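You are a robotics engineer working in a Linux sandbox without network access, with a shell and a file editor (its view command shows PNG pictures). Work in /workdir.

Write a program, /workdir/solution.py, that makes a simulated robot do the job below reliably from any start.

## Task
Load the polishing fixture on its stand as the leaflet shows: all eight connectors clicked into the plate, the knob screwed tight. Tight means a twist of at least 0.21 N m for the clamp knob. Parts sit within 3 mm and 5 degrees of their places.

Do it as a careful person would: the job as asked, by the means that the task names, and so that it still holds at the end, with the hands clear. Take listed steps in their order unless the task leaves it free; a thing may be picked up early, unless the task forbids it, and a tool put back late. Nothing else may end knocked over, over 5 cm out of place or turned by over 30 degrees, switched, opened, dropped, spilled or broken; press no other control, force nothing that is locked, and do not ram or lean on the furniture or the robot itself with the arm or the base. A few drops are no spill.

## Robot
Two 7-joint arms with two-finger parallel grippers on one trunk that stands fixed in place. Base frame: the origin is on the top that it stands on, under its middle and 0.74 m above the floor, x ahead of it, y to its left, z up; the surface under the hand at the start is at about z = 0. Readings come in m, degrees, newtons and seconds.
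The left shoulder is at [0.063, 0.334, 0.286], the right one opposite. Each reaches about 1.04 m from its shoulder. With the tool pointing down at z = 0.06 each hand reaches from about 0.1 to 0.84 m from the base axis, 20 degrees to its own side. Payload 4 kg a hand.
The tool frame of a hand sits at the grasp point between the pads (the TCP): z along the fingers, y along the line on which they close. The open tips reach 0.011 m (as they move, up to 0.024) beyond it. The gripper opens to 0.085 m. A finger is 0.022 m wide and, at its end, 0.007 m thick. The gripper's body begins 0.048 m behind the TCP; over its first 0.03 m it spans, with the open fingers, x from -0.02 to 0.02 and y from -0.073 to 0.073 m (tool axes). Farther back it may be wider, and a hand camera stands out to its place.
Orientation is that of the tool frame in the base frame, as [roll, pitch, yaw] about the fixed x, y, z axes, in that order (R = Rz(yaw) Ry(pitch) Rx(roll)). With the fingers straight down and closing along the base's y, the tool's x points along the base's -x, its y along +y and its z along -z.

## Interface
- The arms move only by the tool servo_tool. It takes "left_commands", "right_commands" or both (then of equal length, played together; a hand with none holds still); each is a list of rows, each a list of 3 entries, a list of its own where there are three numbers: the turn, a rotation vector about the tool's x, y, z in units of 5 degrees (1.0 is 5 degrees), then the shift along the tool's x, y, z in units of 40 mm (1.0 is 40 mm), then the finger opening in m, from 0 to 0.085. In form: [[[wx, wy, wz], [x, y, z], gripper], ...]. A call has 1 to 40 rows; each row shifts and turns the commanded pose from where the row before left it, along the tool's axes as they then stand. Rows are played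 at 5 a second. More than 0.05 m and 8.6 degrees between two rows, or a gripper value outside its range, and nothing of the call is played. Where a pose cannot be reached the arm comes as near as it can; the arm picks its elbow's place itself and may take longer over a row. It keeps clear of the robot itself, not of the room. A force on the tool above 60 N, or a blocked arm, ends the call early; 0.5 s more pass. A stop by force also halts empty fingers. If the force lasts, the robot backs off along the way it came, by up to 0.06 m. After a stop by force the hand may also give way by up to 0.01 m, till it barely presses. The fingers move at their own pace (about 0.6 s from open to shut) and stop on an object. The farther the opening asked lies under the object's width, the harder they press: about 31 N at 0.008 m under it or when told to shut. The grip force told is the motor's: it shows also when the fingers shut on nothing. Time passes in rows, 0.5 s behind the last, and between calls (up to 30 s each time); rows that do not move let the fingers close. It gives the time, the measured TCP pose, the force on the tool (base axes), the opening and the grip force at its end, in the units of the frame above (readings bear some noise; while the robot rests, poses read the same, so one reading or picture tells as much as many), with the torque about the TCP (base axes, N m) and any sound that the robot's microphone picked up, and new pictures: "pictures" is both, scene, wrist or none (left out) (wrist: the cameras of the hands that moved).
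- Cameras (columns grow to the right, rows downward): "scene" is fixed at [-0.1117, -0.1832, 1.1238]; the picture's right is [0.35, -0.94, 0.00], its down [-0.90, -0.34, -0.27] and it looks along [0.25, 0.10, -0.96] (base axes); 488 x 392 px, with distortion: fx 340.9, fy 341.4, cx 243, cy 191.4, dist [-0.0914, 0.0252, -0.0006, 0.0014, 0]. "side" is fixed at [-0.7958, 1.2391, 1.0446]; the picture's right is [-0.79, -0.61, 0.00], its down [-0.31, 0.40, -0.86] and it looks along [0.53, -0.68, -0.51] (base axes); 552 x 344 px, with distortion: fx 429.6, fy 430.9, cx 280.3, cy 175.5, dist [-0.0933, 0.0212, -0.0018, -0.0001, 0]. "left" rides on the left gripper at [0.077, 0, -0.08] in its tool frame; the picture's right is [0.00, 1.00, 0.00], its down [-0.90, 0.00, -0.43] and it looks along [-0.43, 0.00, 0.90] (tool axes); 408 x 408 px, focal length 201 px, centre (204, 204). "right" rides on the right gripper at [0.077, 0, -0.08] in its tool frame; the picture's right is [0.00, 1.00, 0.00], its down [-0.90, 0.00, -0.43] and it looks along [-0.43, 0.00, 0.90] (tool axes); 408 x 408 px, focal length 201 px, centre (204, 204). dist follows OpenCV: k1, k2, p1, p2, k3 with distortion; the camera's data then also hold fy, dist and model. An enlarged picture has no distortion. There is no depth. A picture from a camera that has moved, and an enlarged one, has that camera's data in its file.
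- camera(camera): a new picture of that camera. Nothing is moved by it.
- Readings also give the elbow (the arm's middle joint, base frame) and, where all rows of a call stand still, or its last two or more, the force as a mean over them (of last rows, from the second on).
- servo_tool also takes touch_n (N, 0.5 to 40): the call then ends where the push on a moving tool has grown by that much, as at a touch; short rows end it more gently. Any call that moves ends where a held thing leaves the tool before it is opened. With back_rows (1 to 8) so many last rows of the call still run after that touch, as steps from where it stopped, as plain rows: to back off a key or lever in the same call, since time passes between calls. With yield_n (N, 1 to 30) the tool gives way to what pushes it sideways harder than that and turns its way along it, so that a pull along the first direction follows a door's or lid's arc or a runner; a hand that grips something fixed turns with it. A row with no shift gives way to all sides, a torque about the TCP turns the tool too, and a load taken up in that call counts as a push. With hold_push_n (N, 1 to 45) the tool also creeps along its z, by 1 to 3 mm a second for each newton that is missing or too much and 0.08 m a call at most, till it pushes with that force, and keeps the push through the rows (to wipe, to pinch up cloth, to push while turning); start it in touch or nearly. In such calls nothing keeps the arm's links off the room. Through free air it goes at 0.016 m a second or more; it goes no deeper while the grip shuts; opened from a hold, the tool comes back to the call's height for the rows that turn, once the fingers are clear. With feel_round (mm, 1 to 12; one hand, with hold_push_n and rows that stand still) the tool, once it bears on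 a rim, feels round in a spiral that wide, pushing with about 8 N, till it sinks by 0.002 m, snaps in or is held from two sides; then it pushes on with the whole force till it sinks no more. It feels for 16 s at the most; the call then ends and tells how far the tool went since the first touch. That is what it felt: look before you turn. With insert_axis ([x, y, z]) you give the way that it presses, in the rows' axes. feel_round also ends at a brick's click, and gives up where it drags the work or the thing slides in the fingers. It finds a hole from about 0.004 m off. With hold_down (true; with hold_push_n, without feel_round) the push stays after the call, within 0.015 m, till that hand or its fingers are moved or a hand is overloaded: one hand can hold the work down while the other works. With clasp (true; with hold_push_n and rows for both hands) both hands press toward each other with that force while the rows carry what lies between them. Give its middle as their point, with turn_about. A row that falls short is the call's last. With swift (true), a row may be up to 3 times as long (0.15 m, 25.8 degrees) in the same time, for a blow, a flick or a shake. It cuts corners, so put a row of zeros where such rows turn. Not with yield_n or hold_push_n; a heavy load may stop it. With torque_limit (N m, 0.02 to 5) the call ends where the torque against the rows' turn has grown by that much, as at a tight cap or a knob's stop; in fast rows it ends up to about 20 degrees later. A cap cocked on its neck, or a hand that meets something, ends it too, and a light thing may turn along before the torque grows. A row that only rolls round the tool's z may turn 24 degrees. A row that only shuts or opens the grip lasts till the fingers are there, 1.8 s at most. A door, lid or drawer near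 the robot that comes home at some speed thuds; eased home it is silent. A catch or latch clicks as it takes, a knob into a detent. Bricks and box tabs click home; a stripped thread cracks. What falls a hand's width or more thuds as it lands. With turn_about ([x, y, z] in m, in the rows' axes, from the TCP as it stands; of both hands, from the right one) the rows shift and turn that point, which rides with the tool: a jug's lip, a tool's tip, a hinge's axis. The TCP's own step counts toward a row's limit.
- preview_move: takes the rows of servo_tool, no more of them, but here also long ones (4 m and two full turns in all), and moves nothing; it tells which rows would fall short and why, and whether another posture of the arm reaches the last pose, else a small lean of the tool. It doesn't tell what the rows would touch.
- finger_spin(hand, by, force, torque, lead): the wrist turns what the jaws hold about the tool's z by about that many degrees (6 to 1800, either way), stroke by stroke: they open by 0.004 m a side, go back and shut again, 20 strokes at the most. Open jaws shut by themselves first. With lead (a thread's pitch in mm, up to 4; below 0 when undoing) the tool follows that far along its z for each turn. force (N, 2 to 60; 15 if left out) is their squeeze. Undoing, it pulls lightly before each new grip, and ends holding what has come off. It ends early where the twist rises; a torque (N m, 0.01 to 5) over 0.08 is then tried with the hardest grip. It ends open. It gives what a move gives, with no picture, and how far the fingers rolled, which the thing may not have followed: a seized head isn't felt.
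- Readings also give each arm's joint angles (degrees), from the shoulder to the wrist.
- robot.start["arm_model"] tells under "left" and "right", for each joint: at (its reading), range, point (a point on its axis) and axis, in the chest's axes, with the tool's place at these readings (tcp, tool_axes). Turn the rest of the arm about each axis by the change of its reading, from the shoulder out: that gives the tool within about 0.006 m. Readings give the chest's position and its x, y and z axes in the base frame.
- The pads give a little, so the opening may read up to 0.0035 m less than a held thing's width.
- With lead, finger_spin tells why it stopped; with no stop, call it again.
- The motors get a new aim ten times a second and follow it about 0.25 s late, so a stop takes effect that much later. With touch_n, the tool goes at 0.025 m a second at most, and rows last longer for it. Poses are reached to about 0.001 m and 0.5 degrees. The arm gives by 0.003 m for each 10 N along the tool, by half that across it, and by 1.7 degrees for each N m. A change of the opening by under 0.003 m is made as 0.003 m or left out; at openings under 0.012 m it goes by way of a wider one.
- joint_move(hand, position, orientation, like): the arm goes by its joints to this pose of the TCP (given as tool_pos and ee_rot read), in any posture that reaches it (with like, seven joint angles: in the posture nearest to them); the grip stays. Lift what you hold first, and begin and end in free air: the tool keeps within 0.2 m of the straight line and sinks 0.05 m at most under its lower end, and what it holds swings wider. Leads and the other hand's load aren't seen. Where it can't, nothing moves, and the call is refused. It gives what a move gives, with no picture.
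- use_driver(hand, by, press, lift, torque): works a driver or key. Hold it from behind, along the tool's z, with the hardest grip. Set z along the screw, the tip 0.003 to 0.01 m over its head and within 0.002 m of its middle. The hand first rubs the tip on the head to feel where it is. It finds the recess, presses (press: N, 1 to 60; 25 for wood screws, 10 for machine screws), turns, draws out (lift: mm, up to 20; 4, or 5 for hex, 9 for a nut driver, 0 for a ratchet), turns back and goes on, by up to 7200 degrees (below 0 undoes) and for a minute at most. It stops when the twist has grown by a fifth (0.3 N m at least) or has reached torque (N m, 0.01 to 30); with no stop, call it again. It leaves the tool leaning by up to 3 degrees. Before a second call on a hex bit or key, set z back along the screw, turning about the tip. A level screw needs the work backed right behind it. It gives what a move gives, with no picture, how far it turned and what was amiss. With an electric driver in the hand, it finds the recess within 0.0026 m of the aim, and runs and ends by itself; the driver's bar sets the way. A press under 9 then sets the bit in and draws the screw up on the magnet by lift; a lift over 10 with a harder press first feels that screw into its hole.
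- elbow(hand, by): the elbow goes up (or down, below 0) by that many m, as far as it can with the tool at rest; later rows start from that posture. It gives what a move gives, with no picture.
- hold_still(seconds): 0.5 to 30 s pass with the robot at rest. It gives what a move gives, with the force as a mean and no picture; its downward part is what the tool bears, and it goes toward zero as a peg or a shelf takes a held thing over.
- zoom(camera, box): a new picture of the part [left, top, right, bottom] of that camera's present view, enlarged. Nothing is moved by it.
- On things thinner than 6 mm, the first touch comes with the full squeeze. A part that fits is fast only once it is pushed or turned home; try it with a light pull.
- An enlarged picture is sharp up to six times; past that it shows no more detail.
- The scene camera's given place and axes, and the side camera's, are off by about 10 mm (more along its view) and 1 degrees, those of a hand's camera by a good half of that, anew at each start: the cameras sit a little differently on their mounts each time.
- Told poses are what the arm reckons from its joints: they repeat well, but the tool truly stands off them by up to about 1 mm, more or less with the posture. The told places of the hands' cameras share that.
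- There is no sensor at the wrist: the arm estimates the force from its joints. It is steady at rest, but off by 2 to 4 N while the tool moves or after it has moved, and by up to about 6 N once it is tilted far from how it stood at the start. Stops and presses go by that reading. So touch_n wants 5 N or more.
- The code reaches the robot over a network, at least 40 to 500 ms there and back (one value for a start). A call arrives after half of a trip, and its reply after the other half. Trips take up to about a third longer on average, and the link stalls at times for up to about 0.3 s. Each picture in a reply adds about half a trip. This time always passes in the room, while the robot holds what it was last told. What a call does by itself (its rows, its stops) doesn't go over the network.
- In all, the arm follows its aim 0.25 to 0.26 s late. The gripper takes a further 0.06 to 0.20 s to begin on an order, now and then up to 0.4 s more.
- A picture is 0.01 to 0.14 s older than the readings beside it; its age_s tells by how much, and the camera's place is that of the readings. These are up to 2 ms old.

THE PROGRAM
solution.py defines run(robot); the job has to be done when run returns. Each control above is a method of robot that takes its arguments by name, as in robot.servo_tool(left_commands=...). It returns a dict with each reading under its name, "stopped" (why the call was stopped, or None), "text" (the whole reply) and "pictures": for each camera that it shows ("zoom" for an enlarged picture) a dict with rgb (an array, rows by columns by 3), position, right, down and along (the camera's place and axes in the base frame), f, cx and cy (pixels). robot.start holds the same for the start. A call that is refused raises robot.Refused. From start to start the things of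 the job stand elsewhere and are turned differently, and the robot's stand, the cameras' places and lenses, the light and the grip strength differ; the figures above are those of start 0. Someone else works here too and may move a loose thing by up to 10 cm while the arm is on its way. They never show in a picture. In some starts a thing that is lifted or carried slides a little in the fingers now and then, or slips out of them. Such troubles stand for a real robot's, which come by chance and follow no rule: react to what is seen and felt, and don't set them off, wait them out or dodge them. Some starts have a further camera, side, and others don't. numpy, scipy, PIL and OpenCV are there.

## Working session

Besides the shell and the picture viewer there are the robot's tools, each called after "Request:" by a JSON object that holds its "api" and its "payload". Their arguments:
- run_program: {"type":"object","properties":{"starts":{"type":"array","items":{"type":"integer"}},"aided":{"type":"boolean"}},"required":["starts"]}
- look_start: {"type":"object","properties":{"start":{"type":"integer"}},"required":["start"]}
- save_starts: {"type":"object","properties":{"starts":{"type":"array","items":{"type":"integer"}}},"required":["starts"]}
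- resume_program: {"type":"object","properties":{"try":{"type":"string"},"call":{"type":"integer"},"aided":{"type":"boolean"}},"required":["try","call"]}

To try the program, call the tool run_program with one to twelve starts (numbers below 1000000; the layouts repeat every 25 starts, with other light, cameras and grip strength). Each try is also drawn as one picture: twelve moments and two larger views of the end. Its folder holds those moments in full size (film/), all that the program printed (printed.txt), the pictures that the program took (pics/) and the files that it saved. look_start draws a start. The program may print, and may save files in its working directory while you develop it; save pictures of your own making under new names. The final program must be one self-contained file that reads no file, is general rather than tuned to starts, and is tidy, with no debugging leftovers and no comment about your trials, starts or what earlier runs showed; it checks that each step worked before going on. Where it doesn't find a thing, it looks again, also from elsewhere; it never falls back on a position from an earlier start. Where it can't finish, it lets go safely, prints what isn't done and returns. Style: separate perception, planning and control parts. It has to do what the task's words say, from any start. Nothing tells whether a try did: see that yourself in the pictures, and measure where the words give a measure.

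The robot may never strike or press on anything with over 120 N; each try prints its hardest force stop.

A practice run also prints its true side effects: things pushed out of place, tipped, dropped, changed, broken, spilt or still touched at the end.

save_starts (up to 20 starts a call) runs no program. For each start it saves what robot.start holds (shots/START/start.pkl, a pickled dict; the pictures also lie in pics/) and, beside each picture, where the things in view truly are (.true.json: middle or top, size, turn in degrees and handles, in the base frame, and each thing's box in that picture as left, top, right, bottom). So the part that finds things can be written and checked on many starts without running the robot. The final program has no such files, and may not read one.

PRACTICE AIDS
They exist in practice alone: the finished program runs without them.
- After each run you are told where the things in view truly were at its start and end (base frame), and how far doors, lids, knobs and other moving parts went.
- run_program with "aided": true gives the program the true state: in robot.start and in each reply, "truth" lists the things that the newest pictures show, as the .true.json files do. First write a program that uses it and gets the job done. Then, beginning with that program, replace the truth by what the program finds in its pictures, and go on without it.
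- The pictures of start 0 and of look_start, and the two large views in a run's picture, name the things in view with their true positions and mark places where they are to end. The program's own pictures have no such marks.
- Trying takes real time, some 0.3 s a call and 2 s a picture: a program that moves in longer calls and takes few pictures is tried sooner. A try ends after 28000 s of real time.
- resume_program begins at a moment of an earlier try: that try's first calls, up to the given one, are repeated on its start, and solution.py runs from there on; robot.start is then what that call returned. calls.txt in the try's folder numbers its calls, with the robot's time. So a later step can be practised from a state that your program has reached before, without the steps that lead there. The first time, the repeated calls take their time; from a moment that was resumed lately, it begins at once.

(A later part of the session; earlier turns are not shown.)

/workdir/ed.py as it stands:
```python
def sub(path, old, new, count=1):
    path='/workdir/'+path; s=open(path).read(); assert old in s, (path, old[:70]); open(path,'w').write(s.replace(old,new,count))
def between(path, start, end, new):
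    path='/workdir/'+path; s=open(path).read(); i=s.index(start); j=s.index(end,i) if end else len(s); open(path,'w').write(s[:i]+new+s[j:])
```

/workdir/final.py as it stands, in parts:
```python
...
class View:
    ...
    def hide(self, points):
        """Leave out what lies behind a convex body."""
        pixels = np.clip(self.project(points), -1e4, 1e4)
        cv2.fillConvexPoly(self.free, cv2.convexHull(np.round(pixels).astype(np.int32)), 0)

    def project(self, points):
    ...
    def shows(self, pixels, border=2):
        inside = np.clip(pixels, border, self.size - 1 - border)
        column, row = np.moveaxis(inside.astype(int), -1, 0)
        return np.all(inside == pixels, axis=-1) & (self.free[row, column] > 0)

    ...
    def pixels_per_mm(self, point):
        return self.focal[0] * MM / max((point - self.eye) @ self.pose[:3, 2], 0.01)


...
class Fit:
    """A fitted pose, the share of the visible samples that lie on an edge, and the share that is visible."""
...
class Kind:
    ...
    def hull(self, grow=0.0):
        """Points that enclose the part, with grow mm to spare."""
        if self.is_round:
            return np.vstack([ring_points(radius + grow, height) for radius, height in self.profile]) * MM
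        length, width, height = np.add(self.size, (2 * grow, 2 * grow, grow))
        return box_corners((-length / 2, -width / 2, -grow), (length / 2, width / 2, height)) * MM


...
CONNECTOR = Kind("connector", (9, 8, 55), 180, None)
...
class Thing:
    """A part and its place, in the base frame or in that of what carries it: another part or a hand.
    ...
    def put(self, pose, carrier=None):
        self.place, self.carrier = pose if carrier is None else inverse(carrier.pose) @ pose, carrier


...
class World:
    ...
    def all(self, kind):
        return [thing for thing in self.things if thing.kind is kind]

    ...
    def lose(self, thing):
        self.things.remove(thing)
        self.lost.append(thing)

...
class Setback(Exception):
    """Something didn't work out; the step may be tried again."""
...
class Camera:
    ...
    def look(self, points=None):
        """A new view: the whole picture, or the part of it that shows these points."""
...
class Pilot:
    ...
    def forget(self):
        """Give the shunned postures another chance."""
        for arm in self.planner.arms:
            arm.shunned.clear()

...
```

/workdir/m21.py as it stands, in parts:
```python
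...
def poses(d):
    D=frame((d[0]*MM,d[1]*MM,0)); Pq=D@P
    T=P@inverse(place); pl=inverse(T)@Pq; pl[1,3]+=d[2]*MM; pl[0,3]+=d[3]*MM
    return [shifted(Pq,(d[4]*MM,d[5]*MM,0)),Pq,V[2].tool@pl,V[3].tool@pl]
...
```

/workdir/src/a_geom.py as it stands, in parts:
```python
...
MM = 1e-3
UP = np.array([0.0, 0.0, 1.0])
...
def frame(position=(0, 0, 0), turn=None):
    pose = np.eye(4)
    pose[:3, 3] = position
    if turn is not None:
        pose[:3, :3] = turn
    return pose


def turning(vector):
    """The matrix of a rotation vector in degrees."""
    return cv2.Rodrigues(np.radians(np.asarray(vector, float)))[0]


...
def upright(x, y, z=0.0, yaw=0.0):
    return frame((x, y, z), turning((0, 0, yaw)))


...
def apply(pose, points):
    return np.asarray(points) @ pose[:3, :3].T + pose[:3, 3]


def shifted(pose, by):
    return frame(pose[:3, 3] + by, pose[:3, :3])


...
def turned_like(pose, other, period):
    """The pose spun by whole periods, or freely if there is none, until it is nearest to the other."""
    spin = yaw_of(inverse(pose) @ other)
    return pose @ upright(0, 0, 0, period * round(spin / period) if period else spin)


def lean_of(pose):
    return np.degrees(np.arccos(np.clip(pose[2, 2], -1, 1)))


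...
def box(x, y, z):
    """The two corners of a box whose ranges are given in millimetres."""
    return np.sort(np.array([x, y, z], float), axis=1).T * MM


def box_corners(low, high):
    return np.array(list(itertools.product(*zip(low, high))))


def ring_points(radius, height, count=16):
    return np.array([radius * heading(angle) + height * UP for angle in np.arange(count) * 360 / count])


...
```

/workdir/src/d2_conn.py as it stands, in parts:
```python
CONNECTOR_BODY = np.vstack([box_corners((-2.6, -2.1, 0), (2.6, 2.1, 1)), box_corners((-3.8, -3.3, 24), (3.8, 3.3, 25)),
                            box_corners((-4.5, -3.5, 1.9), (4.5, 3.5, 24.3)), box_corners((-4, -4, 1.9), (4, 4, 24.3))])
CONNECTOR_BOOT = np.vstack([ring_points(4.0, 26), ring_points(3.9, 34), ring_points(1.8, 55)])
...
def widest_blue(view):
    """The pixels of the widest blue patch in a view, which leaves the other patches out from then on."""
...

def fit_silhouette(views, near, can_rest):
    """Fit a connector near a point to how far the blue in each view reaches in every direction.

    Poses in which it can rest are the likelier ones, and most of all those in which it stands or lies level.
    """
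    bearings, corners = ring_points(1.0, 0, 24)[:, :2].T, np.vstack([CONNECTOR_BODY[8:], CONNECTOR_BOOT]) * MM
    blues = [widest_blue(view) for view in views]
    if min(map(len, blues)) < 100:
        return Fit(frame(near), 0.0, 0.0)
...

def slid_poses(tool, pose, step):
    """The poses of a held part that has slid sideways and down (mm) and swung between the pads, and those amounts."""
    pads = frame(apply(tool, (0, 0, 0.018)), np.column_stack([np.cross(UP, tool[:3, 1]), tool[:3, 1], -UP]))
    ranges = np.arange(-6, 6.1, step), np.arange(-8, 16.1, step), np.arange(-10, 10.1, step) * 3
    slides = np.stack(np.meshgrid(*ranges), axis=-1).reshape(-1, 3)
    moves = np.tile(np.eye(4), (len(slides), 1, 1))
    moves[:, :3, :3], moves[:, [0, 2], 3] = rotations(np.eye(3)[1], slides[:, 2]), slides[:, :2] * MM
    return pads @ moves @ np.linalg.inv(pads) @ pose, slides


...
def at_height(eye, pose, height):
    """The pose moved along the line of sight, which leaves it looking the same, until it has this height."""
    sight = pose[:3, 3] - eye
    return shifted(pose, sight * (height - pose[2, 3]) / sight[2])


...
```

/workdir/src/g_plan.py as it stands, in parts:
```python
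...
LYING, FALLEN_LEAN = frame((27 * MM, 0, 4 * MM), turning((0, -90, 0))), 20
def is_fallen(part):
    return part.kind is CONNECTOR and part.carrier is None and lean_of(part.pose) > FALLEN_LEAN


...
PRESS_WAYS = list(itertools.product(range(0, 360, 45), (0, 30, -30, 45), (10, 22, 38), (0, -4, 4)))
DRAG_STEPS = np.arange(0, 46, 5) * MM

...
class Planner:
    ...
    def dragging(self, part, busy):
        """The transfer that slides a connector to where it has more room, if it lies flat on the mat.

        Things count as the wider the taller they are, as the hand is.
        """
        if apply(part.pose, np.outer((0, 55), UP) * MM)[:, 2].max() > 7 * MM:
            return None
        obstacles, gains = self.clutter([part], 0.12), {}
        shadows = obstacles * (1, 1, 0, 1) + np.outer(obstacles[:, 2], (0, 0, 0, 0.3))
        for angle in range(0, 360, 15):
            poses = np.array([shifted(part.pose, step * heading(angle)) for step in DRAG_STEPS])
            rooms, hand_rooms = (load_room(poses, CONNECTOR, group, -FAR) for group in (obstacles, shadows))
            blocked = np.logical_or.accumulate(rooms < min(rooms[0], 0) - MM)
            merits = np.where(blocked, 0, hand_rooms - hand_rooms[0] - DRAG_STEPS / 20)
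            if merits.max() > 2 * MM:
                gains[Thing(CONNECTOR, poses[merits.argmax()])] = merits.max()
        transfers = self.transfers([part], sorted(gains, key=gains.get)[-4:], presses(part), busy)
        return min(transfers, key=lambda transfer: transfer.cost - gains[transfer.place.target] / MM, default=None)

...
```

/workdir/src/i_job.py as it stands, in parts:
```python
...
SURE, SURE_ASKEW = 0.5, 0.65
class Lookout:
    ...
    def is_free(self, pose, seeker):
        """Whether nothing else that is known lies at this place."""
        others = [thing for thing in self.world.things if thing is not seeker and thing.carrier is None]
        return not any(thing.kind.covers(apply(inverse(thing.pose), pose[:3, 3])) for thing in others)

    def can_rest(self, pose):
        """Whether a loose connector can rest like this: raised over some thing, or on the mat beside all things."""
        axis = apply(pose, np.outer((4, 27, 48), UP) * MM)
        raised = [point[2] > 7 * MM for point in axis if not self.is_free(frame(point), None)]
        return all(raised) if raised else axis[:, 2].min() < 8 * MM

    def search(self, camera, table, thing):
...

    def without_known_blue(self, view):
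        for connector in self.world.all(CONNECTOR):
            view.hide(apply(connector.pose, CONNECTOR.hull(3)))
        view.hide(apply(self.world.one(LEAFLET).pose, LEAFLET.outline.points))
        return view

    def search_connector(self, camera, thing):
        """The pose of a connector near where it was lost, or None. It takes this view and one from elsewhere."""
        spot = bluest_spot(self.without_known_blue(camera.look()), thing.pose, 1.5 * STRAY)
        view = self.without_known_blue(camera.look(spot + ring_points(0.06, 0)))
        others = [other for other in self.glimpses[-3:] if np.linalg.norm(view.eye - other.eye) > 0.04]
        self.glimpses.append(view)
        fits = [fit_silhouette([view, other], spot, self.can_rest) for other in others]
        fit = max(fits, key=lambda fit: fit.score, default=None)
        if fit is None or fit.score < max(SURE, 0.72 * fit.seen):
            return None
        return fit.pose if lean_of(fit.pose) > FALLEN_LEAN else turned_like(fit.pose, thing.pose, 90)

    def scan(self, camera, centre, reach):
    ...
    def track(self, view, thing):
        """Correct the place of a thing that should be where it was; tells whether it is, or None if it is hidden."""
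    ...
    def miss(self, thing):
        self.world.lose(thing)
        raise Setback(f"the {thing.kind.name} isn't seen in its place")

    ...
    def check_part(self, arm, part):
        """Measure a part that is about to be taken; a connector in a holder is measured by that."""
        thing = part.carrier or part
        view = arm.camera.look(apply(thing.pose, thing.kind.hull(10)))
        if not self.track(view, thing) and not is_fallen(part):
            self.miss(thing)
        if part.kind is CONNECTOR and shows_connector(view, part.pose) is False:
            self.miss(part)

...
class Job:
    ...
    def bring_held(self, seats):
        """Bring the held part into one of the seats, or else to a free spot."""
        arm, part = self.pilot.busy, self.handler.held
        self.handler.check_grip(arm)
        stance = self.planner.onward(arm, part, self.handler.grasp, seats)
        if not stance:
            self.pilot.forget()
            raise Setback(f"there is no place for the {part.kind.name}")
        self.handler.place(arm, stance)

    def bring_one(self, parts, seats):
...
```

```bash
cd /workdir; cat src/b_view.py | sed -n 1,209p
```

```text
# ======================================================================================================
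# Perception
# ======================================================================================================

SIGHT_LINE = frame((0.077, 0.0, -0.08), turning((0, -25.5, 0)))


def told_pose(picture):
    axes = np.stack([picture["right"], picture["down"], picture["along"]], axis=1)
    return frame(picture["position"], Rotation.from_matrix(axes).as_matrix())


class View:
    """A picture and the pose of its camera; a hand's picture also knows the tool's pose and the fingers' gap."""

    def __init__(self, picture, pose, tool=None, gap=None):
        self.image = picture["rgb"].astype(np.float32)
        self.pose, self.tool, self.gap = pose, tool, gap
        self.focal = np.array([picture["f"], picture.get("fy", picture["f"])])
        self.centre = np.array([picture["cx"], picture["cy"]]) - 0.5
        self.distortion = picture.get("dist")
        self.size = np.array(self.image.shape[1::-1])
        self.free = np.ones(self.image.shape[:2], np.uint8)
        if gap is not None:
            for low, high in finger_boxes(gap):
                self.hide(apply(self.tool, box_corners(low - MM, high + MM)))

    @property
    def eye(self):
        return self.pose[:3, 3]

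    def hide(self, points):
        """Leave out what lies behind a convex body."""
        pixels = np.clip(self.project(points), -1e4, 1e4)
        cv2.fillConvexPoly(self.free, cv2.convexHull(np.round(pixels).astype(np.int32)), 0)

    def project(self, points):
        local = (points - self.eye) @ self.pose[:3, :3]
        flat = local[..., :2] / np.maximum(local[..., 2:], 1e-4)
        if self.distortion is not None:
            k1, k2, p1, p2, k3 = self.distortion
            x, y = np.moveaxis(np.clip(flat, -2, 2), -1, 0)
            r2 = x * x + y * y
            scale = 1 + r2 * (k1 + r2 * (k2 + r2 * k3))
            flat = np.stack([x * scale + 2 * p1 * x * y + p2 * (r2 + 2 * x * x),
                             y * scale + 2 * p2 * x * y + p1 * (r2 + 2 * y * y)], axis=-1)
        return flat * self.focal + self.centre

    def shows(self, pixels, border=2):
        inside = np.clip(pixels, border, self.size - 1 - border)
        column, row = np.moveaxis(inside.astype(int), -1, 0)
        return np.all(inside == pixels, axis=-1) & (self.free[row, column] > 0)

    def brightness(self):
        return np.log(self.image.mean(axis=2) + 15)

    def is_blue(self):
        image = cv2.GaussianBlur(self.image, None, 0.8)
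        return (image @ np.float32([-0.5, -0.5, 1]) > 0.11 * (image.sum(axis=2) + 30)).astype(np.float32)

    def pixels_per_mm(self, point):
        return self.focal[0] * MM / max((point - self.eye) @ self.pose[:3, 2], 0.01)


def sample(image, pixels):
    return cv2.remap(image, pixels.astype(np.float32), None, cv2.INTER_LINEAR, borderMode=cv2.BORDER_REPLICATE)


class Outline:
    """Sample points on the edges of a part, in its own frame.

    Each has a tangent and an outward normal. Its contrast is 1 where the picture is brighter outside
    the edge, -1 where it is darker and 0 where either can be. Its facing is 1 if the edge shows only
    while its normal faces the camera, -1 if only while it faces away, and 0 if it always shows.
    """

    def __init__(self, *pieces):
        self.rows = np.vstack(pieces)
        self.points = self.rows[:, 0:3] * MM
        self.tangents, self.normals = self.rows[:, 3:6], self.rows[:, 6:9]
        self.contrast, self.facing = self.rows[:, 9], self.rows[:, 10]


def edge_rows(points, tangents, normals, contrast, facing):
    ones = np.ones((len(points), 1))
    return np.hstack([points, ones * tangents, ones * normals, ones * contrast, ones * facing])


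def line_edge(start, end, normal, count, contrast=0, facing=0):
    """Samples on a straight edge given in millimetres."""
    tangent = unit(np.subtract(end, start, dtype=float))
    return edge_rows(np.linspace(start, end, count), tangent, normal, contrast, facing)


def circle_edge(centre, radius, count, contrast=0, facing=0):
    """Samples on a level circle given in millimetres."""
    normals = np.array([heading(angle) for angle in np.arange(count) * 360 / count])
    return edge_rows(np.add(centre, radius * normals), np.cross(UP, normals), normals, contrast, facing)


def polygon_edge(centre, sides, count, contrast=0, facing=0):
    """Samples on a level polygon; each side is (direction, distance, half length) in millimetres."""
    rows = []
    for direction, distance, half in sides:
        normal, along = heading(direction), heading(direction + 90) * half * 0.8
        middle = np.add(centre, normal * distance)
        rows.append(line_edge(middle - along, middle + along, normal, count, contrast, facing))
    return np.vstack(rows)


def rectangle_edge(centre, length, width, count, contrast=0, facing=0):
    x, y = length / 2, width / 2
    sides = [(0, x, y), (90, y, x), (180, x, y), (270, y, x)]
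    return polygon_edge(centre, sides, count, contrast, facing)


def block_edge(centre, length, width, height, count, contrast):
    """The silhouette of a block: its foot on the near sides, its top on the far ones."""
    return np.vstack([rectangle_edge(centre, length, width, count, contrast, 1),
                      rectangle_edge(np.add(centre, height * UP), length, width, count, contrast, -1)])


def slope_kernel(offsets):
    weights = offsets * np.exp(-offsets * offsets / 1.3)
    return weights[None] / np.sum(offsets * weights)


PROFILE_STEP = 0.5
SLOPE_KERNEL = slope_kernel(np.arange(-5, 6) * PROFILE_STEP)
FAINTEST_EDGE = 2.0


def find_edges(view, outline, pose, window):
    """Look across each visible sample for an edge.

    Gives the samples' indices, the normals in the picture, the pixels found and whether one was found.
    """
    points, turn = apply(pose, outline.points), pose[:3, :3].T
    normals = outline.normals @ turn
    pixels = view.project(points)
    visible = view.shows(pixels) & (outline.facing * np.sum((view.eye - points) * normals, axis=1) >= 0)
    index = np.flatnonzero(visible)
    if not len(index):
        return index, np.zeros((0, 2)), np.zeros((0, 2)), np.zeros(0, bool)
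    points, pixels = points[index], pixels[index]
    along = unit(view.project(points + 1e-4 * outline.tangents[index] @ turn) - pixels)
    across = along[:, ::-1] * (1, -1)
    outward = view.project(points + 1e-4 * normals[index]) - pixels
    across *= np.where(np.sum(across * outward, axis=1) < 0, -1, 1)[:, None]
    reach = int(window / PROFILE_STEP) + 6
    offsets = np.arange(-reach, reach + 1) * PROFILE_STEP
    line = pixels[:, None] + across[:, None] * offsets[:, None]
    profile = sum(sample(view.image, line + side * along[:, None]) for side in (-1.2, 0, 1.2)) / 3
    slope = cv2.filter2D(profile, -1, SLOPE_KERNEL)[:, 5:-5]
    strength = np.sqrt(np.mean(slope ** 2, axis=2))
    left, middle, right, offsets = strength[:, :-2], strength[:, 1:-1], strength[:, 2:], offsets[6:-6]
    peak = (middle >= left) & (middle > right) & (middle > FAINTEST_EDGE)
    peak &= outline.contrast[index, None] * slope[:, 1:-1].sum(axis=2) >= 0
    merit = peak * np.sqrt(middle) * np.exp(-0.5 * (offsets / window) ** 2)
    best = np.arange(len(index)), merit.argmax(axis=1)
    nudge = 0.5 * (left[best] - right[best]) / np.minimum(left[best] - 2 * middle[best] + right[best], -1e-6)
    found = pixels + across * (offsets[best[1]] + PROFILE_STEP * np.clip(nudge, -1, 1))[:, None]
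    return index, across, found, peak[best]


@dataclass
class Fit:
    """A fitted pose, the share of the visible samples that lie on an edge, and the share that is visible."""
    pose: np.ndarray
    score: float
    seen: float


def fit_outline(views, outline, pose, spread, windows, axes=None, tolerance=0.8):
    """Move an outline onto the edges in the views.

    spread tells how far the pose may be off along (mm) and about (degrees) the given axes, the base's
    by default. windows are the pixels searched to either side, round by round.
    """
    axes = np.eye(3) if axes is None else axes
    spread = np.maximum(spread, 1e-4)
    change = np.zeros(6)

    def moved(by):
        return frame(pose[:3, 3] + axes @ by[:3] * MM, turning(axes @ by[3:]) @ pose[:3, :3])

    def misses(by):
        at = moved(by)
        return np.concatenate([np.sum((view.project(apply(at, outline.points[index])) - found) * across, axis=1)
                               for view, (index, across, found, _) in zip(views, edges)])

    for window in windows:
        edges = [find_edges(view, outline, moved(change), window) for view in views]
        found_any = np.concatenate([edge[3] for edge in edges])
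        if found_any.sum() < 5:
            return Fit(moved(change), 0.0, 0.0)
        miss = misses(change)
        jacobian = np.stack([(misses(change + 0.01 * step) - miss) / 0.01 for step in np.eye(6)], axis=1)
        step = np.zeros(6)
        for scale in window * np.array([1.0, 0.5, 0.3, 0.2, 0.15, 0.15]):
            weight = found_any / (1 + ((miss + jacobian @ step) / scale) ** 2) ** 2 / max(scale, 0.6) ** 2
            normal = (jacobian.T * weight) @ jacobian + np.diag(spread ** -2.0)
            step = -np.linalg.solve(normal, (jacobian.T * weight) @ miss + change / spread ** 2)
        change += step
    on_edge = found_any & (np.abs(misses(change)) < tolerance)
    expected = len(views) * np.sum(np.where(outline.facing == 0, 1.0, 0.5))
    return Fit(moved(change), float(on_edge.mean()), len(on_edge) / expected)
```

```bash
cd /workdir; python3 lv.py 041_start104 64 65 66 70 94 95 -c 3
```

```text
(no output)
```

View /workdir/v/a.png

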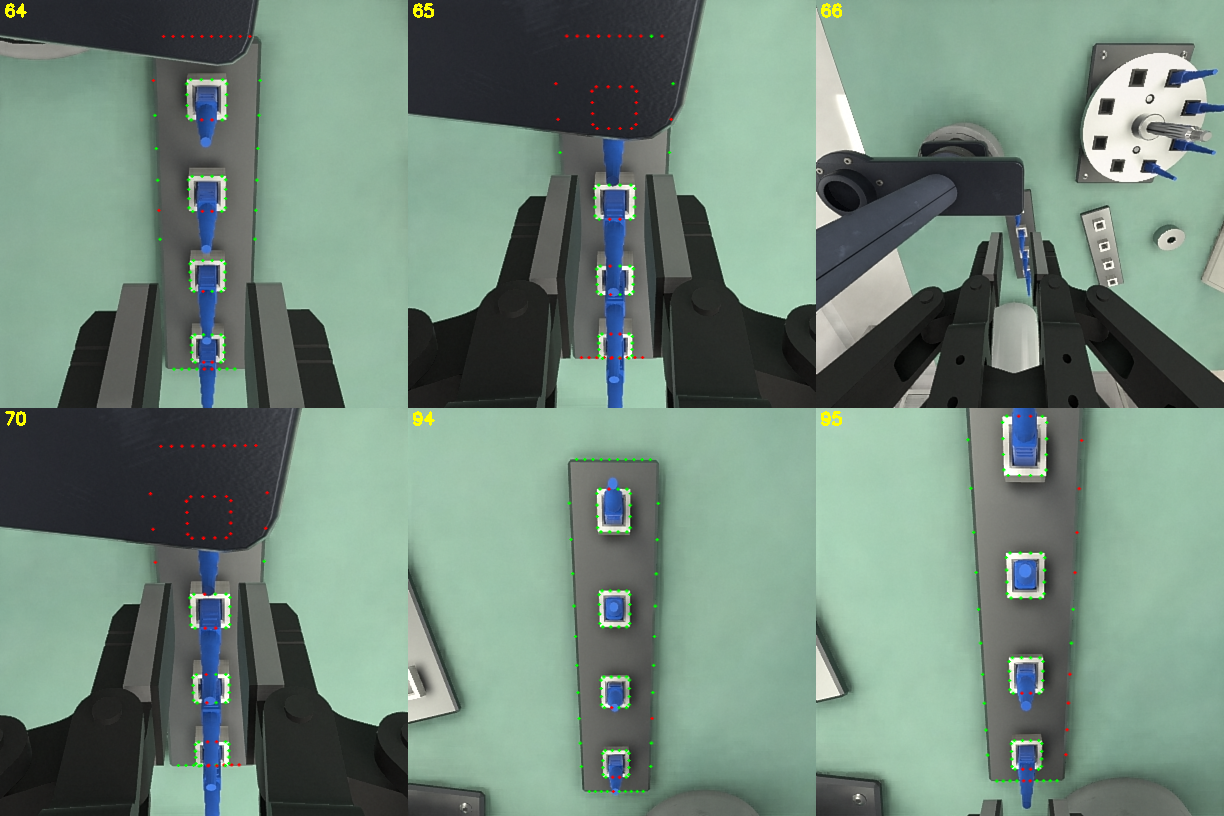

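```bash
cd /workdir; sed -n 120,279p src/f_arm.py; cat src/e_world.py; grep -n "def fit_on_table" -A22 src/d_search.py; cat p8.py
```

```text
    return np.vstack([sheet_balls(foot - side, 2 * side, top - foot, 13),
                      sheet_balls(back - 0.9 * side, 1.8 * side, top - back - 20 * UP, 28), *cheeks])


BODIES = {
    STAND: np.vstack([sheet_balls((-73, -48, -2), (146, 0, 0), (0, 96, 0), 12), disc_balls(39, 23, 10),
                      balls([(-26, 0, 35), (26, 0, 35)], 6)]),
    HOLDER: np.vstack([sheet_balls((-79, -16, 0), (158, 0, 0), (0, 32, 0), 9), balls(SLOT_SPOTS + 8 * UP, 11)]),
    PLATE: np.vstack([disc_balls(65, 5, 8), balls((0, 0, 18), 14), rod_balls((0, 0, 30), (0, 0, 78), 6.5),
                      rod_balls((0, 0, 84), (0, 0, 91), 4.7)]),
    GUIDE: np.vstack([disc_balls(62, -1, 7), balls([(0, 0, 10), (0, 0, 14)], 16)]),
    LARGE_RING: disc_balls(28, 6, 9),
    SMALL_RING: disc_balls(21, 6, 9),
    KNOB: balls((0, 0, 5), 17),
    CONNECTOR: np.vstack([rod_balls((0, 0, 4), (0, 0, 21), 5.8), rod_balls((0, 0, 27), (0, 0, 40), 4),
                          rod_balls((0, 0, 44), (0, 0, 53), 2.8)]),
    LEAFLET: leaflet_balls(),
}
PARTITION = sheet_balls((-900, 25, 0), (1800, 0, 0), (0, 0, 320), 45)
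MAST = np.vstack([disc_balls(52, 25, 25), sheet_balls((-95, -10, 80), (130, 0, 0), (0, 20, 0), 28),
                  rod_balls((-10, 0, 100), (-160, 0, 710), 26), rod_balls((-160, 0, 710), (-140, 0, 850), 30),
                  balls((-130, 0, 880), 90)])
HAND_BODY = np.array([box((-40, 40), (-40, 40), (-130, -78)), box((0, 70), (-22, 22), (-120, -86)),
                      box((55, 108), (-24, 24), (-118, -70)), box((0, 86), (-56, 56), (-175, -128)),
                      box((-55, 0), (-30, 30), (-122, -80))])
LINK_RADII = np.array([0.055, 0.052, 0.048])
SELF_MARGIN = 6 * MM
APPROACH_SHARES = (0, 0.06, 0.14, 0.26, 0.45, 0.7, 1)


def link_ends(tools, points):
    """The ends of upper arm, forearm and wrist."""
    return np.concatenate([points[:, [1, 3, 5]], (tools[:, :3, 3] - 0.135 * tools[:, :3, 2])[:, None]], axis=1)


def hand_room(tools, gap, obstacles):
    """For each pose, the distance from the hand to the nearest obstacle, up to FAR. Each pose may have its own."""
    boxes = np.vstack([finger_boxes(gap), HAND_BODY])
    local = (obstacles[..., :3] - tools[:, None, :3, 3]) @ tools[:, :3, :3]
    radii = np.broadcast_to(obstacles[..., 3], local.shape[:2])
    outside = np.maximum(boxes[:, 0].min(axis=0) - local, local - boxes[:, 1].max(axis=0)).max(axis=-1)
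    near = np.nonzero(outside < radii + FAR)
    points, least = local[near].astype(np.float32), np.inf
    for low, high in boxes.astype(np.float32):
        least = np.minimum(least, np.sum(np.square(points - np.clip(points, low, high)), axis=-1))
    room = np.full(len(tools), FAR)
    np.minimum.at(room, near[0], np.sqrt(least) - radii[near])
    return room


def hand_height(tools, gap):
    """For each pose, the height of the hand's lowest corner."""
    boxes = np.vstack([finger_boxes(gap), HAND_BODY])
    middles, halves = boxes.mean(axis=1).T, (boxes[:, 1] - boxes[:, 0]).T / 2
    return tools[:, 2, 3] + np.min(tools[:, 2, :3] @ middles - np.abs(tools[:, 2, :3]) @ halves, axis=1)


def rod_room(starts, ends, obstacles):
    """For each rod, the distance from its axis to the nearest obstacle."""
    lengths = np.linalg.norm(ends - starts, axis=1, keepdims=True)
    ways, centres = (ends - starts) / lengths, obstacles[:, :3]
    along = ways @ centres.T - np.sum(ways * starts, axis=1, keepdims=True)
    square = np.sum(centres ** 2, axis=1) - 2 * starts @ centres.T + np.sum(starts ** 2, axis=1, keepdims=True)
    nearest = np.clip(along, 0, lengths)
    return np.min(np.sqrt(np.abs(square - 2 * along * nearest + nearest ** 2)) - obstacles[:, 3], axis=1, initial=1.0)


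def load_room(poses, kind, obstacles, floor):
    """For each pose of a carried part, its distance to the nearest obstacle or the floor, up to FAR."""
    local = (obstacles[:, :3] - poses[:, None, :3, 3]) @ poses[:, :3, :3]
    half = kind.size[2] * MM / 2
    aside = np.maximum(np.hypot(local[..., 0], local[..., 1]) - kind.radius, 0)
    room = np.hypot(aside, np.maximum(np.abs(local[..., 2] - half) - half, 0)) - obstacles[:, 3]
    lowest = poses[:, 2, 3] + np.minimum(2 * half * poses[:, 2, 2], 0) - kind.radius * np.hypot(*poses[:, 2, :2].T)
    return np.minimum(room.min(axis=1, initial=FAR), lowest - floor)


def column_balls(kinematics):
    return rod_balls(kinematics.points[0] * (1, 1, 0) / MM, kinematics.shoulder / MM, 52)


def box_balls(low, high, cell=28 * MM):
    counts = np.ceil((high - low) / cell)
    size = (high - low) / counts
    centres = low + size * (np.array(list(np.ndindex(*counts.astype(int)))) + 0.5)
    return balls(centres / MM, np.linalg.norm(size) / 2 / MM)


def arm_balls(kinematics, joints, gap):
    """An arm as an obstacle to the other one, with the margin that the robot itself keeps between them."""
    tools, points, _ = kinematics.forward(np.array([joints]))
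    ends = link_ends(tools, points)[0] / MM
    hand = np.vstack([box_balls(*corners) for corners in (*finger_boxes(gap), *HAND_BODY)])
    links = [rod_balls(start, end, radius / MM + 4) for start, end, radius in zip(ends, ends[1:], LINK_RADII)]
    return np.vstack([column_balls(kinematics), moved_balls(tools[0], hand), *links]) + (0, 0, 0, SELF_MARGIN)


class Space:
    """The room that one arm has among obstacles."""

    def __init__(self, kinematics, obstacles, floor=0.0):
        self.kinematics, self.floor = kinematics, floor
        self.others = obstacles[obstacles[:, 2] + obstacles[:, 3] > 0.1]
        self.obstacles = np.vstack([obstacles, column_balls(kinematics)])

    def links_room(self, joints, gap):
        """The room of the links, among the obstacles and to the arm's own hand."""
        tools, points, _ = self.kinematics.forward(joints)
        ends = link_ends(tools, points)
        tall = np.vstack([self.others, column_balls(self.kinematics)])
        rooms = [rod_room(ends[:, k], ends[:, k + 1], tall if k else self.others) - LINK_RADII[k] for k in range(3)]
        upper_arm = np.linspace(ends[:, 0], ends[:, 1], 7, axis=1)
        upper_arm = np.concatenate([upper_arm, np.full((len(joints), 7, 1), LINK_RADII[0])], axis=2)
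        return np.min([*rooms, hand_room(tools, gap, upper_arm), ends[..., 2].min(axis=1) - 0.06], axis=0)

    def room(self, joints, gap, load=None):
        """The room of the whole arm; load is the kind of a carried part and its pose in the tool frame."""
        tools = self.kinematics.forward(joints)[0]
        low, high = tools[:, :3, 3].min(axis=0) - 0.3, tools[:, :3, 3].max(axis=0) + 0.3
        near = self.obstacles[np.all((self.obstacles[:, :3] > low) & (self.obstacles[:, :3] < high), axis=1)]
        rooms = [self.links_room(joints, gap), hand_room(tools, gap, near), hand_height(tools, gap) - self.floor]
        if load:
            rooms.append(load_room(tools @ load[1], load[0], near, self.floor))
        return np.min(rooms, axis=0)

    def approaches(self, tools, backs, gap, slack=0.0):
        """Postures from which the hand can come straight to the tools' poses, starting these shifts back.

        Gives their costs, inf where it can't, and the joint angles at the start: one row of them for each pose.
        """
        def drawn_back(share):
            poses = tools.copy()
            poses[:, :3, 3] += share * backs
            return poses

        levels = np.array([self.kinematics.postures(drawn_back(share)) for share in (0, 0.5, 1)])
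        cost = self.kinematics.strain(levels).max(axis=0)
        cost[~(np.abs(np.diff(levels, axis=0)).max(axis=(0, 3)) < 40)] = np.inf
        heights = hand_height(tools, gap)
        cost[heights < self.floor - MM] = np.inf
        for index in np.flatnonzero(np.isfinite(cost).any(axis=1)):
            near = np.linalg.norm(self.obstacles[:, :2] - tools[index, :2, 3], axis=1) - self.obstacles[:, 3] < 0.25
            near &= self.obstacles[:, 2] + self.obstacles[:, 3] > heights[index]
            column = np.array([shifted(tools[index], share * backs[index]) for share in APPROACH_SHARES])
            cost[index] += crowding(hand_room(column, gap, self.obstacles[near]).min(), 1.5 * MM - slack, 8 * MM)
        open_ones = np.nonzero(np.isfinite(cost))
        for level in levels[[0, 2]]:
            for chunk in np.array_split(np.arange(len(open_ones[0])), len(open_ones[0]) // 500 + 1):
                where = open_ones[0][chunk], open_ones[1][chunk]
                cost[where] += crowding(self.links_room(level[where], gap), 8 * MM, FAR) / 2
        return cost, np.nan_to_num(levels[2])


def crowding(room, least, ample):
    """What it costs to have only this much room."""
    return np.where(room < least, np.inf, 12 * np.clip((ample - room) / (ample - least), 0, 1) ** 2)


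def travel_time(starts, ends):
    return np.abs(ends - starts).max(axis=-1) / JOINT_SPEED


@dataclass(eq=False)
class Thing:
    """A part and its place, in the base frame or in that of what carries it: another part or a hand.

    A part that has never been seen has no place.
    """
    kind: Kind
    place: np.ndarray
    carrier: object = None

    @property
    def pose(self):
        return self.place if self.carrier is None else self.carrier.pose @ self.place

    def put(self, pose, carrier=None):
        self.place, self.carrier = pose if carrier is None else inverse(carrier.pose) @ pose, carrier


@dataclass
class World:
    """What is known of the bench: the things whose places are known, and those that are still to be found."""
    things: list = field(default_factory=list)
    lost: list = field(default_factory=list)
    mat: np.ndarray = None
    partition: np.ndarray = None

    def all(self, kind):
        return [thing for thing in self.things if thing.kind is kind]

    def one(self, kind):
        return next(iter(self.all(kind)), None)

    def on(self, carrier):
        return [thing for thing in self.things if thing.carrier is carrier]

    def missing(self):
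        """The kind of something that is still to be found, or None."""
        return self.lost[0].kind if self.lost else LEAFLET if self.partition is None else None

    def lose(self, thing):
        self.things.remove(thing)
        self.lost.append(thing)

    def find(self, thing, pose, carrier=None):
        thing.put(pose, carrier)
        self.lost.remove(thing)
        self.things.append(thing)
59:def fit_on_table(view, kind, pose, any_yaw=False):
60-    """Fit a part that stands upright within a few millimetres of the pose."""
61-    scale = view.pixels_per_mm(pose[:3, 3])
62-    starts = [pose @ upright(shift * MM, 0) for shift in (0, *kind.echoes)]
63-    if any_yaw and kind.is_round and kind.period:
64-        starts = best_yaws(view, kind, pose)
65-    windows = np.maximum(np.array([5, 3, 1.5, 0.8, 0.5]) * scale, 2)
66-    spread = (4, 4, 0.7 * (kind.radius > 0.02), 0, 0, 4 if kind.period else 0)
67-    outline, tolerance = kind.outline or connector_outline(view, pose), max(0.6, kind.rough * scale)
68-    fits = [fit_outline([view], outline, start, spread, windows, tolerance=tolerance) for start in starts]
69-    return max(fits, key=lambda fit: fit.score * fit.seen)
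70-
71-
72-LEANING = [(lean, direction) for lean in (8, 16, 24) for direction in range(0, 360, 45)]
73-LEDGES = (0, 8, 16, 30, 42)
74-
75-
76-def askew_guesses(view, kind, near, reach, count=6):
77-    """Poses near this one at which the rim of a round part shows best.
78-
79-    It may lean on something, or lie level on a low ledge or at the height of that pose.
80-    """
81-    radius, height = kind.profile[1]
# planned recovery of connectors that lie near the holders
from p2 import *
rng=np.random.default_rng(5); res=[]
def chain(P,c,arms):
    out=[]
    for k in range(6):
        if any(P.picks(arm,[c],FALLEN_GRASPS) for arm in arms): return True,out
        t0=time.time(); d=P.dragging(c,None)
        if not d: return any(P.picks(arm,[c],FREEING_GRASPS) for arm in arms),out+['end']
        out.append((d.pick.grasp.way,round(apart(d.place.target.pose,c.pose)*1e3),f"{time.time()-t0:.0f}s")); c.put(d.place.target.pose)
    return False,out
if sys.argv[1]=='c':
    from p6 import case
    for s,mid,ang in ((7,(.3466,-.4277),-91),(18,(.1231,-.3815),7),(18,(.2358,-.2784),74)):
        P,W,c,arms=case(s,mid,ang,1); print(s,chain(P,c,arms))
    sys.exit()
for s in eval(sys.argv[1]):
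    st,W,K=build(s); arms=[A(sd,K[sd],REST) for sd in K]; P=Planner(W,arms); S,PL=W.one(STAND),W.one(PLATE)
    for a in arms: a.gap=.017
    PL.put(S.pose@upright(0,0,.03),S)
    B=inverse(bench_frame(S.pose,W.one(LEAFLET).pose)); far=lambda t:-(B@t.pose)[1,3]
    socks=sorted([Thing(CONNECTOR,frame((sp+3*UP)*MM),PL) for sp in SOCKET_SPOTS],key=far)
    for H,sk in zip(sorted(W.all(HOLDER),key=far),(socks[:4],socks[4:])):
        cons=W.on(H)
        for c in cons: c.put(sk[cons.index(c)].pose,PL)
        c=cons[-1]; keep=c.place
        for rep in range(6):
            T=H if rep<5 else S; L,Wd=np.array(T.kind.size[:2])/2
            for _ in range(5000):
                pose=T.pose@upright(*(rng.uniform(-1,1,2)*(L+60,Wd+60)*MM),0,rng.random()*360 if rng.random()<.7 else rng.normal(0,12)+180*rng.integers(2))@LYING
                c.put(pose); r=load_room(pose[None],CONNECTOR,P.clutter([c],.1),-1)[0]
                pts=apply(pose,np.outer((0,27,55),UP)*MM)
                if -.003<r<.02 and not any(t.kind.covers(apply(inverse(t.pose),q)) for t in W.things if t.kind is not CONNECTOR and t.carrier is None for q in pts): break
            ok,out=chain(P,c,arms); res.append((ok,bool(out)))
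            if not ok or len(out)>1: print(s,T.kind.name[:5],ok,out,apply(pose,(0,0,.0275)).round(3)[:2],flush=True)
        c.place,c.carrier=keep,PL
print(len(res),np.mean(res,axis=0))
```

```bash
cd /workdir; cat > t.py <<'EOF'
from ed import *
between('src/d2_conn.py', 'def fit_silhouette(', 'def slid_poses(', '''BEARINGS, CONNECTOR_CORNERS = ring_points(1.0, 0, 24)[:, :2].T, np.vstack([CONNECTOR_BODY[8:], CONNECTOR_BOOT]) * MM
LEVEL, LOOSE = np.array([1, 1, 0, 1, 0]), 1


class Silhouettes:
    """The widest blue patch in each of some views, told by how far it reaches in every direction."""

    def __init__(self, views):
        patches = [widest_blue(view) for view in views]
        self.views, self.are_seen = views, min(map(len, patches)) >= 100
        self.reaches = [np.max(pixels @ BEARINGS, axis=0, initial=-np.inf) + 0.5 for pixels in patches]

    def compare(self, pose):
        """By how many mm a connector at this pose would reach too far, and where that can be seen."""
        misses, shown = [], []
        for view, reach in zip(self.views, self.reaches):
            pixels = view.project(apply(pose, CONNECTOR_CORNERS))
            misses += [(np.max(pixels @ BEARINGS, axis=0) - reach) / view.pixels_per_mm(pose[:3, 3])]
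            shown += [view.shows(pixels[np.argmax(pixels @ BEARINGS, axis=0)])]
        return np.concatenate(misses), np.concatenate(shown)

    def fit(self, pose, free):
        """Move a connector onto the patches; free tells which of x, y, z, its heading and its lean may change."""
        def moved(change):
            shift, (yaw, lean) = (free * change)[:3] * MM, (free * change)[3:]
            turn = turning(yaw * UP) @ pose[:3, :3] @ turning((0, -lean, 0))
            return frame(apply(pose, 20 * MM * UP) + shift, turn) @ frame(-20 * MM * UP)

        def weighed(change):
            misses, shown = self.compare(moved(change))
            return misses * np.where(shown | (misses < 0), 1, 0.05)

        if not self.are_seen:
            return Fit(pose, 0.0, 0.0)
        for scale in (5, 0.4):
            pose = moved(least_squares(weighed, np.zeros(5), loss="cauchy", f_scale=scale, max_nfev=30).x)
        misses, shown = self.compare(pose)
        return Fit(pose, np.mean(shown / (1 + (misses / 0.8) ** 4)), shown.mean())


def lowest_of(pose):
    return apply(pose, CONNECTOR_CORNERS)[:, 2].min()


def fit_silhouette(views, near, can_rest):
    """Fit a connector near a point.

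    Poses in which it can rest are the likelier ones, and most of all those in which it stands or lies level.
    """
    def rated(fit, doubt):
        doubt += 0.15 * np.sin(np.radians(2 * lean_of(fit.pose))) ** 2
        return Fit(shifted(fit.pose, max(-lowest_of(fit.pose), 0) * UP), fit.score - doubt, fit.seen)

    silhouettes, lying = Silhouettes(views), frame((20 * MM, 0, 4 * MM), turning((0, -90, 0)))
    starts = [upright(*near), upright(*near, 45), *[upright(*near, yaw) @ lying for yaw in range(0, 360, 60)]]
    level = [silhouettes.fit(shifted(start, ledge * MM * UP), LEVEL) for ledge in (0, 8) for start in starts]
    loose = [silhouettes.fit(fit.pose, LOOSE) for fit in level[:len(starts)]]
    fits = [rated(fit, 0) for fit in level] + [rated(fit, 0.1) for fit in loose]
    return max(fits, key=lambda fit: fit.score + 0.2 * can_rest(fit.pose))


''')
sub('src/i_job.py', '''    def can_rest(self, pose):
        """Whether a loose connector can rest like this: raised over some thing, or on the mat beside all things."""
        axis = apply(pose, np.outer((4, 27, 48), UP) * MM)
        raised = [point[2] > 7 * MM for point in axis if not self.is_free(frame(point), None)]
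        return all(raised) if raised else axis[:, 2].min() < 8 * MM
''', '''    def over_things(self, pose):
        """The heights of those points along a loose connector that are over some thing."""
        axis = apply(pose, np.outer((4, 27, 48), UP) * MM)
        return [point[2] for point in axis if not self.is_free(frame(point), None)]

    def can_rest(self, pose):
        """Whether a loose connector can rest like this: raised over some thing, or on the mat beside all things."""
        heights = self.over_things(pose)
        return min(heights) > 7 * MM if heights else lowest_of(pose) < 4 * MM
''')
sub('src/i_job.py', '''    def without_known_blue(self, view):
        for connector in self.world.all(CONNECTOR):
            view.hide(apply(connector.pose, CONNECTOR.hull(3)))
''', '''    def without_other_blue(self, view, thing):
        for connector in self.world.all(CONNECTOR):
            if connector is not thing:
                view.hide(apply(connector.pose, CONNECTOR.hull(3)))
''')
sub('src/i_job.py', '''self.without_known_blue(camera.look()), thing''', '''self.without_other_blue(camera.look(), thing), thing''')
sub('src/i_job.py', '''self.without_known_blue(camera.look(spot + ring_points(0.06, 0)))''', '''self.without_other_blue(camera.look(spot + ring_points(0.06, 0)), thing)''')
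sub('src/i_job.py', '''        return fit.pose if lean_of(fit.pose) > FALLEN_LEAN else turned_like(fit.pose, thing.pose, 90)
''', '''        afloat = 0 if self.over_things(fit.pose) else lowest_of(fit.pose)
        pose = at_height(view.eye, fit.pose, fit.pose[2, 3] - afloat)
        return pose if lean_of(pose) > FALLEN_LEAN else turned_like(pose, thing.pose, 90)
''')
sub('src/i_job.py', '''        if not self.track(view, thing) and not is_fallen(part):
            self.miss(thing)
''', '''        view.hide(MAST_BRACKET)
        if is_fallen(part):
            fit = Silhouettes([self.without_other_blue(view, part)]).fit(part.pose, LEVEL)
            part.put(fit.pose if fit.score > max(SURE, 0.72 * fit.seen) else part.pose)
        elif not self.track(view, thing):
            self.miss(thing)
''')
sub('src/f_arm.py', '''HAND_BODY =''', '''MAST_BRACKET = box_corners(*box((-95, 63), (-30, 30), (70, 108)))
HAND_BODY =''')
sub('src/i_job.py', '''            self.pilot.forget()
            raise Setback(f"no grasp''', '''            self.pilot.forget()
            for part in filter(is_fallen, parts):
                self.world.lose(part)
            raise Setback(f"no grasp''')
sub('src/g_plan.py', '''DRAG_STEPS = np.arange(0, 46, 5) * MM''', '''DRAG_STEPS = np.arange(0, 91, 5) * MM''')
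sub('src/g_plan.py', '''        Things count as the wider the taller they are, as the hand is.
''', '''        Things count as the wider the taller they are, as the hand is. Of a long way, it makes the first half.
''')
sub('src/g_plan.py', '''                gains[Thing(CONNECTOR, poses[merits.argmax()])] = merits.max()''', '''                gains[Thing(CONNECTOR, poses[min(merits.argmax(), len(poses) // 2)])] = merits.max()''')
EOF
python3 t.py; ./build.sh | tail -3; cat p6.py | head -30; grep -n "def upright" -A6 src/a_geom.py; grep -n "def box" -A4 src/*.py | head -30; grep -n "^FAR\|, FAR\b.*=" src/*.py | head
```

```text
long lines []
DUPLICATES []
2385 final.py
from p2 import *
def case(s,mid,ang,empty):
    st,W,K=build(s); arms=[A(sd,K[sd],REST) for sd in K]; P=Planner(W,arms); S,PL=W.one(STAND),W.one(PLATE)
    PL.put(S.pose@upright(0,0,.03),S)
    H=min(W.all(HOLDER),key=lambda h:apart(h.pose,upright(*mid))); cons=W.on(H); c=cons[0]
    for o in cons[1:]: W.things.remove(o)
    c.put(upright(*mid,0,ang+180)@LYING); return P,W,c,arms
if __name__=='__main__':
  for s,mid,ang in ((7,(.3466,-.4277),-91),(18,(.1231,-.3815),7)):
    P,W,c,arms=case(s,mid,ang,1); print(s,c.pose[:3,3],c.pose[:3,2],W.one(LEAFLET).pose[:2,3],yaw_of(W.one(LEAFLET).pose))
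    for a in arms: print(a.side,sorted({p.grasp.way for p in P.picks(a,[c],presses(c))}))
    ob=P.obstacles([c])
    for ang in range(0,360,15):
        poses=np.array([shifted(c.pose,x*heading(ang)) for x in np.arange(0,.081,.01)]); r=load_room(poses,CONNECTOR,ob,-FAR)*1e3
        if r[:4].min()>min(r[0],0)-1: print(ang,r.round())
    print(P.dragging(c,None) is not None)
53:def upright(x, y, z=0.0, yaw=0.0):
54-    return frame((x, y, z), turning((0, 0, yaw)))
55-
56-
57-def inverse(pose):
58-    return frame(-pose[:3, :3].T @ pose[:3, 3], pose[:3, :3].T)
59-
src/a_geom.py:101:def box(x, y, z):
src/a_geom.py-102-    """The two corners of a box whose ranges are given in millimetres."""
src/a_geom.py-103-    return np.sort(np.array([x, y, z], float), axis=1).T * MM
src/a_geom.py-104-
src/a_geom.py-105-
src/a_geom.py:106:def box_corners(low, high):
src/a_geom.py-107-    return np.array(list(itertools.product(*zip(low, high))))
src/a_geom.py-108-
src/a_geom.py-109-
src/a_geom.py-110-def ring_points(radius, height, count=16):
--
src/f_arm.py:202:def box_balls(low, high, cell=28 * MM):
src/f_arm.py-203-    counts = np.ceil((high - low) / cell)
src/f_arm.py-204-    size = (high - low) / counts
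src/f_arm.py-205-    centres = low + size * (np.array(list(np.ndindex(*counts.astype(int)))) + 0.5)
src/f_arm.py-206-    return balls(centres / MM, np.linalg.norm(size) / 2 / MM)
src/f_arm.py:10:FAR = 0.03
```

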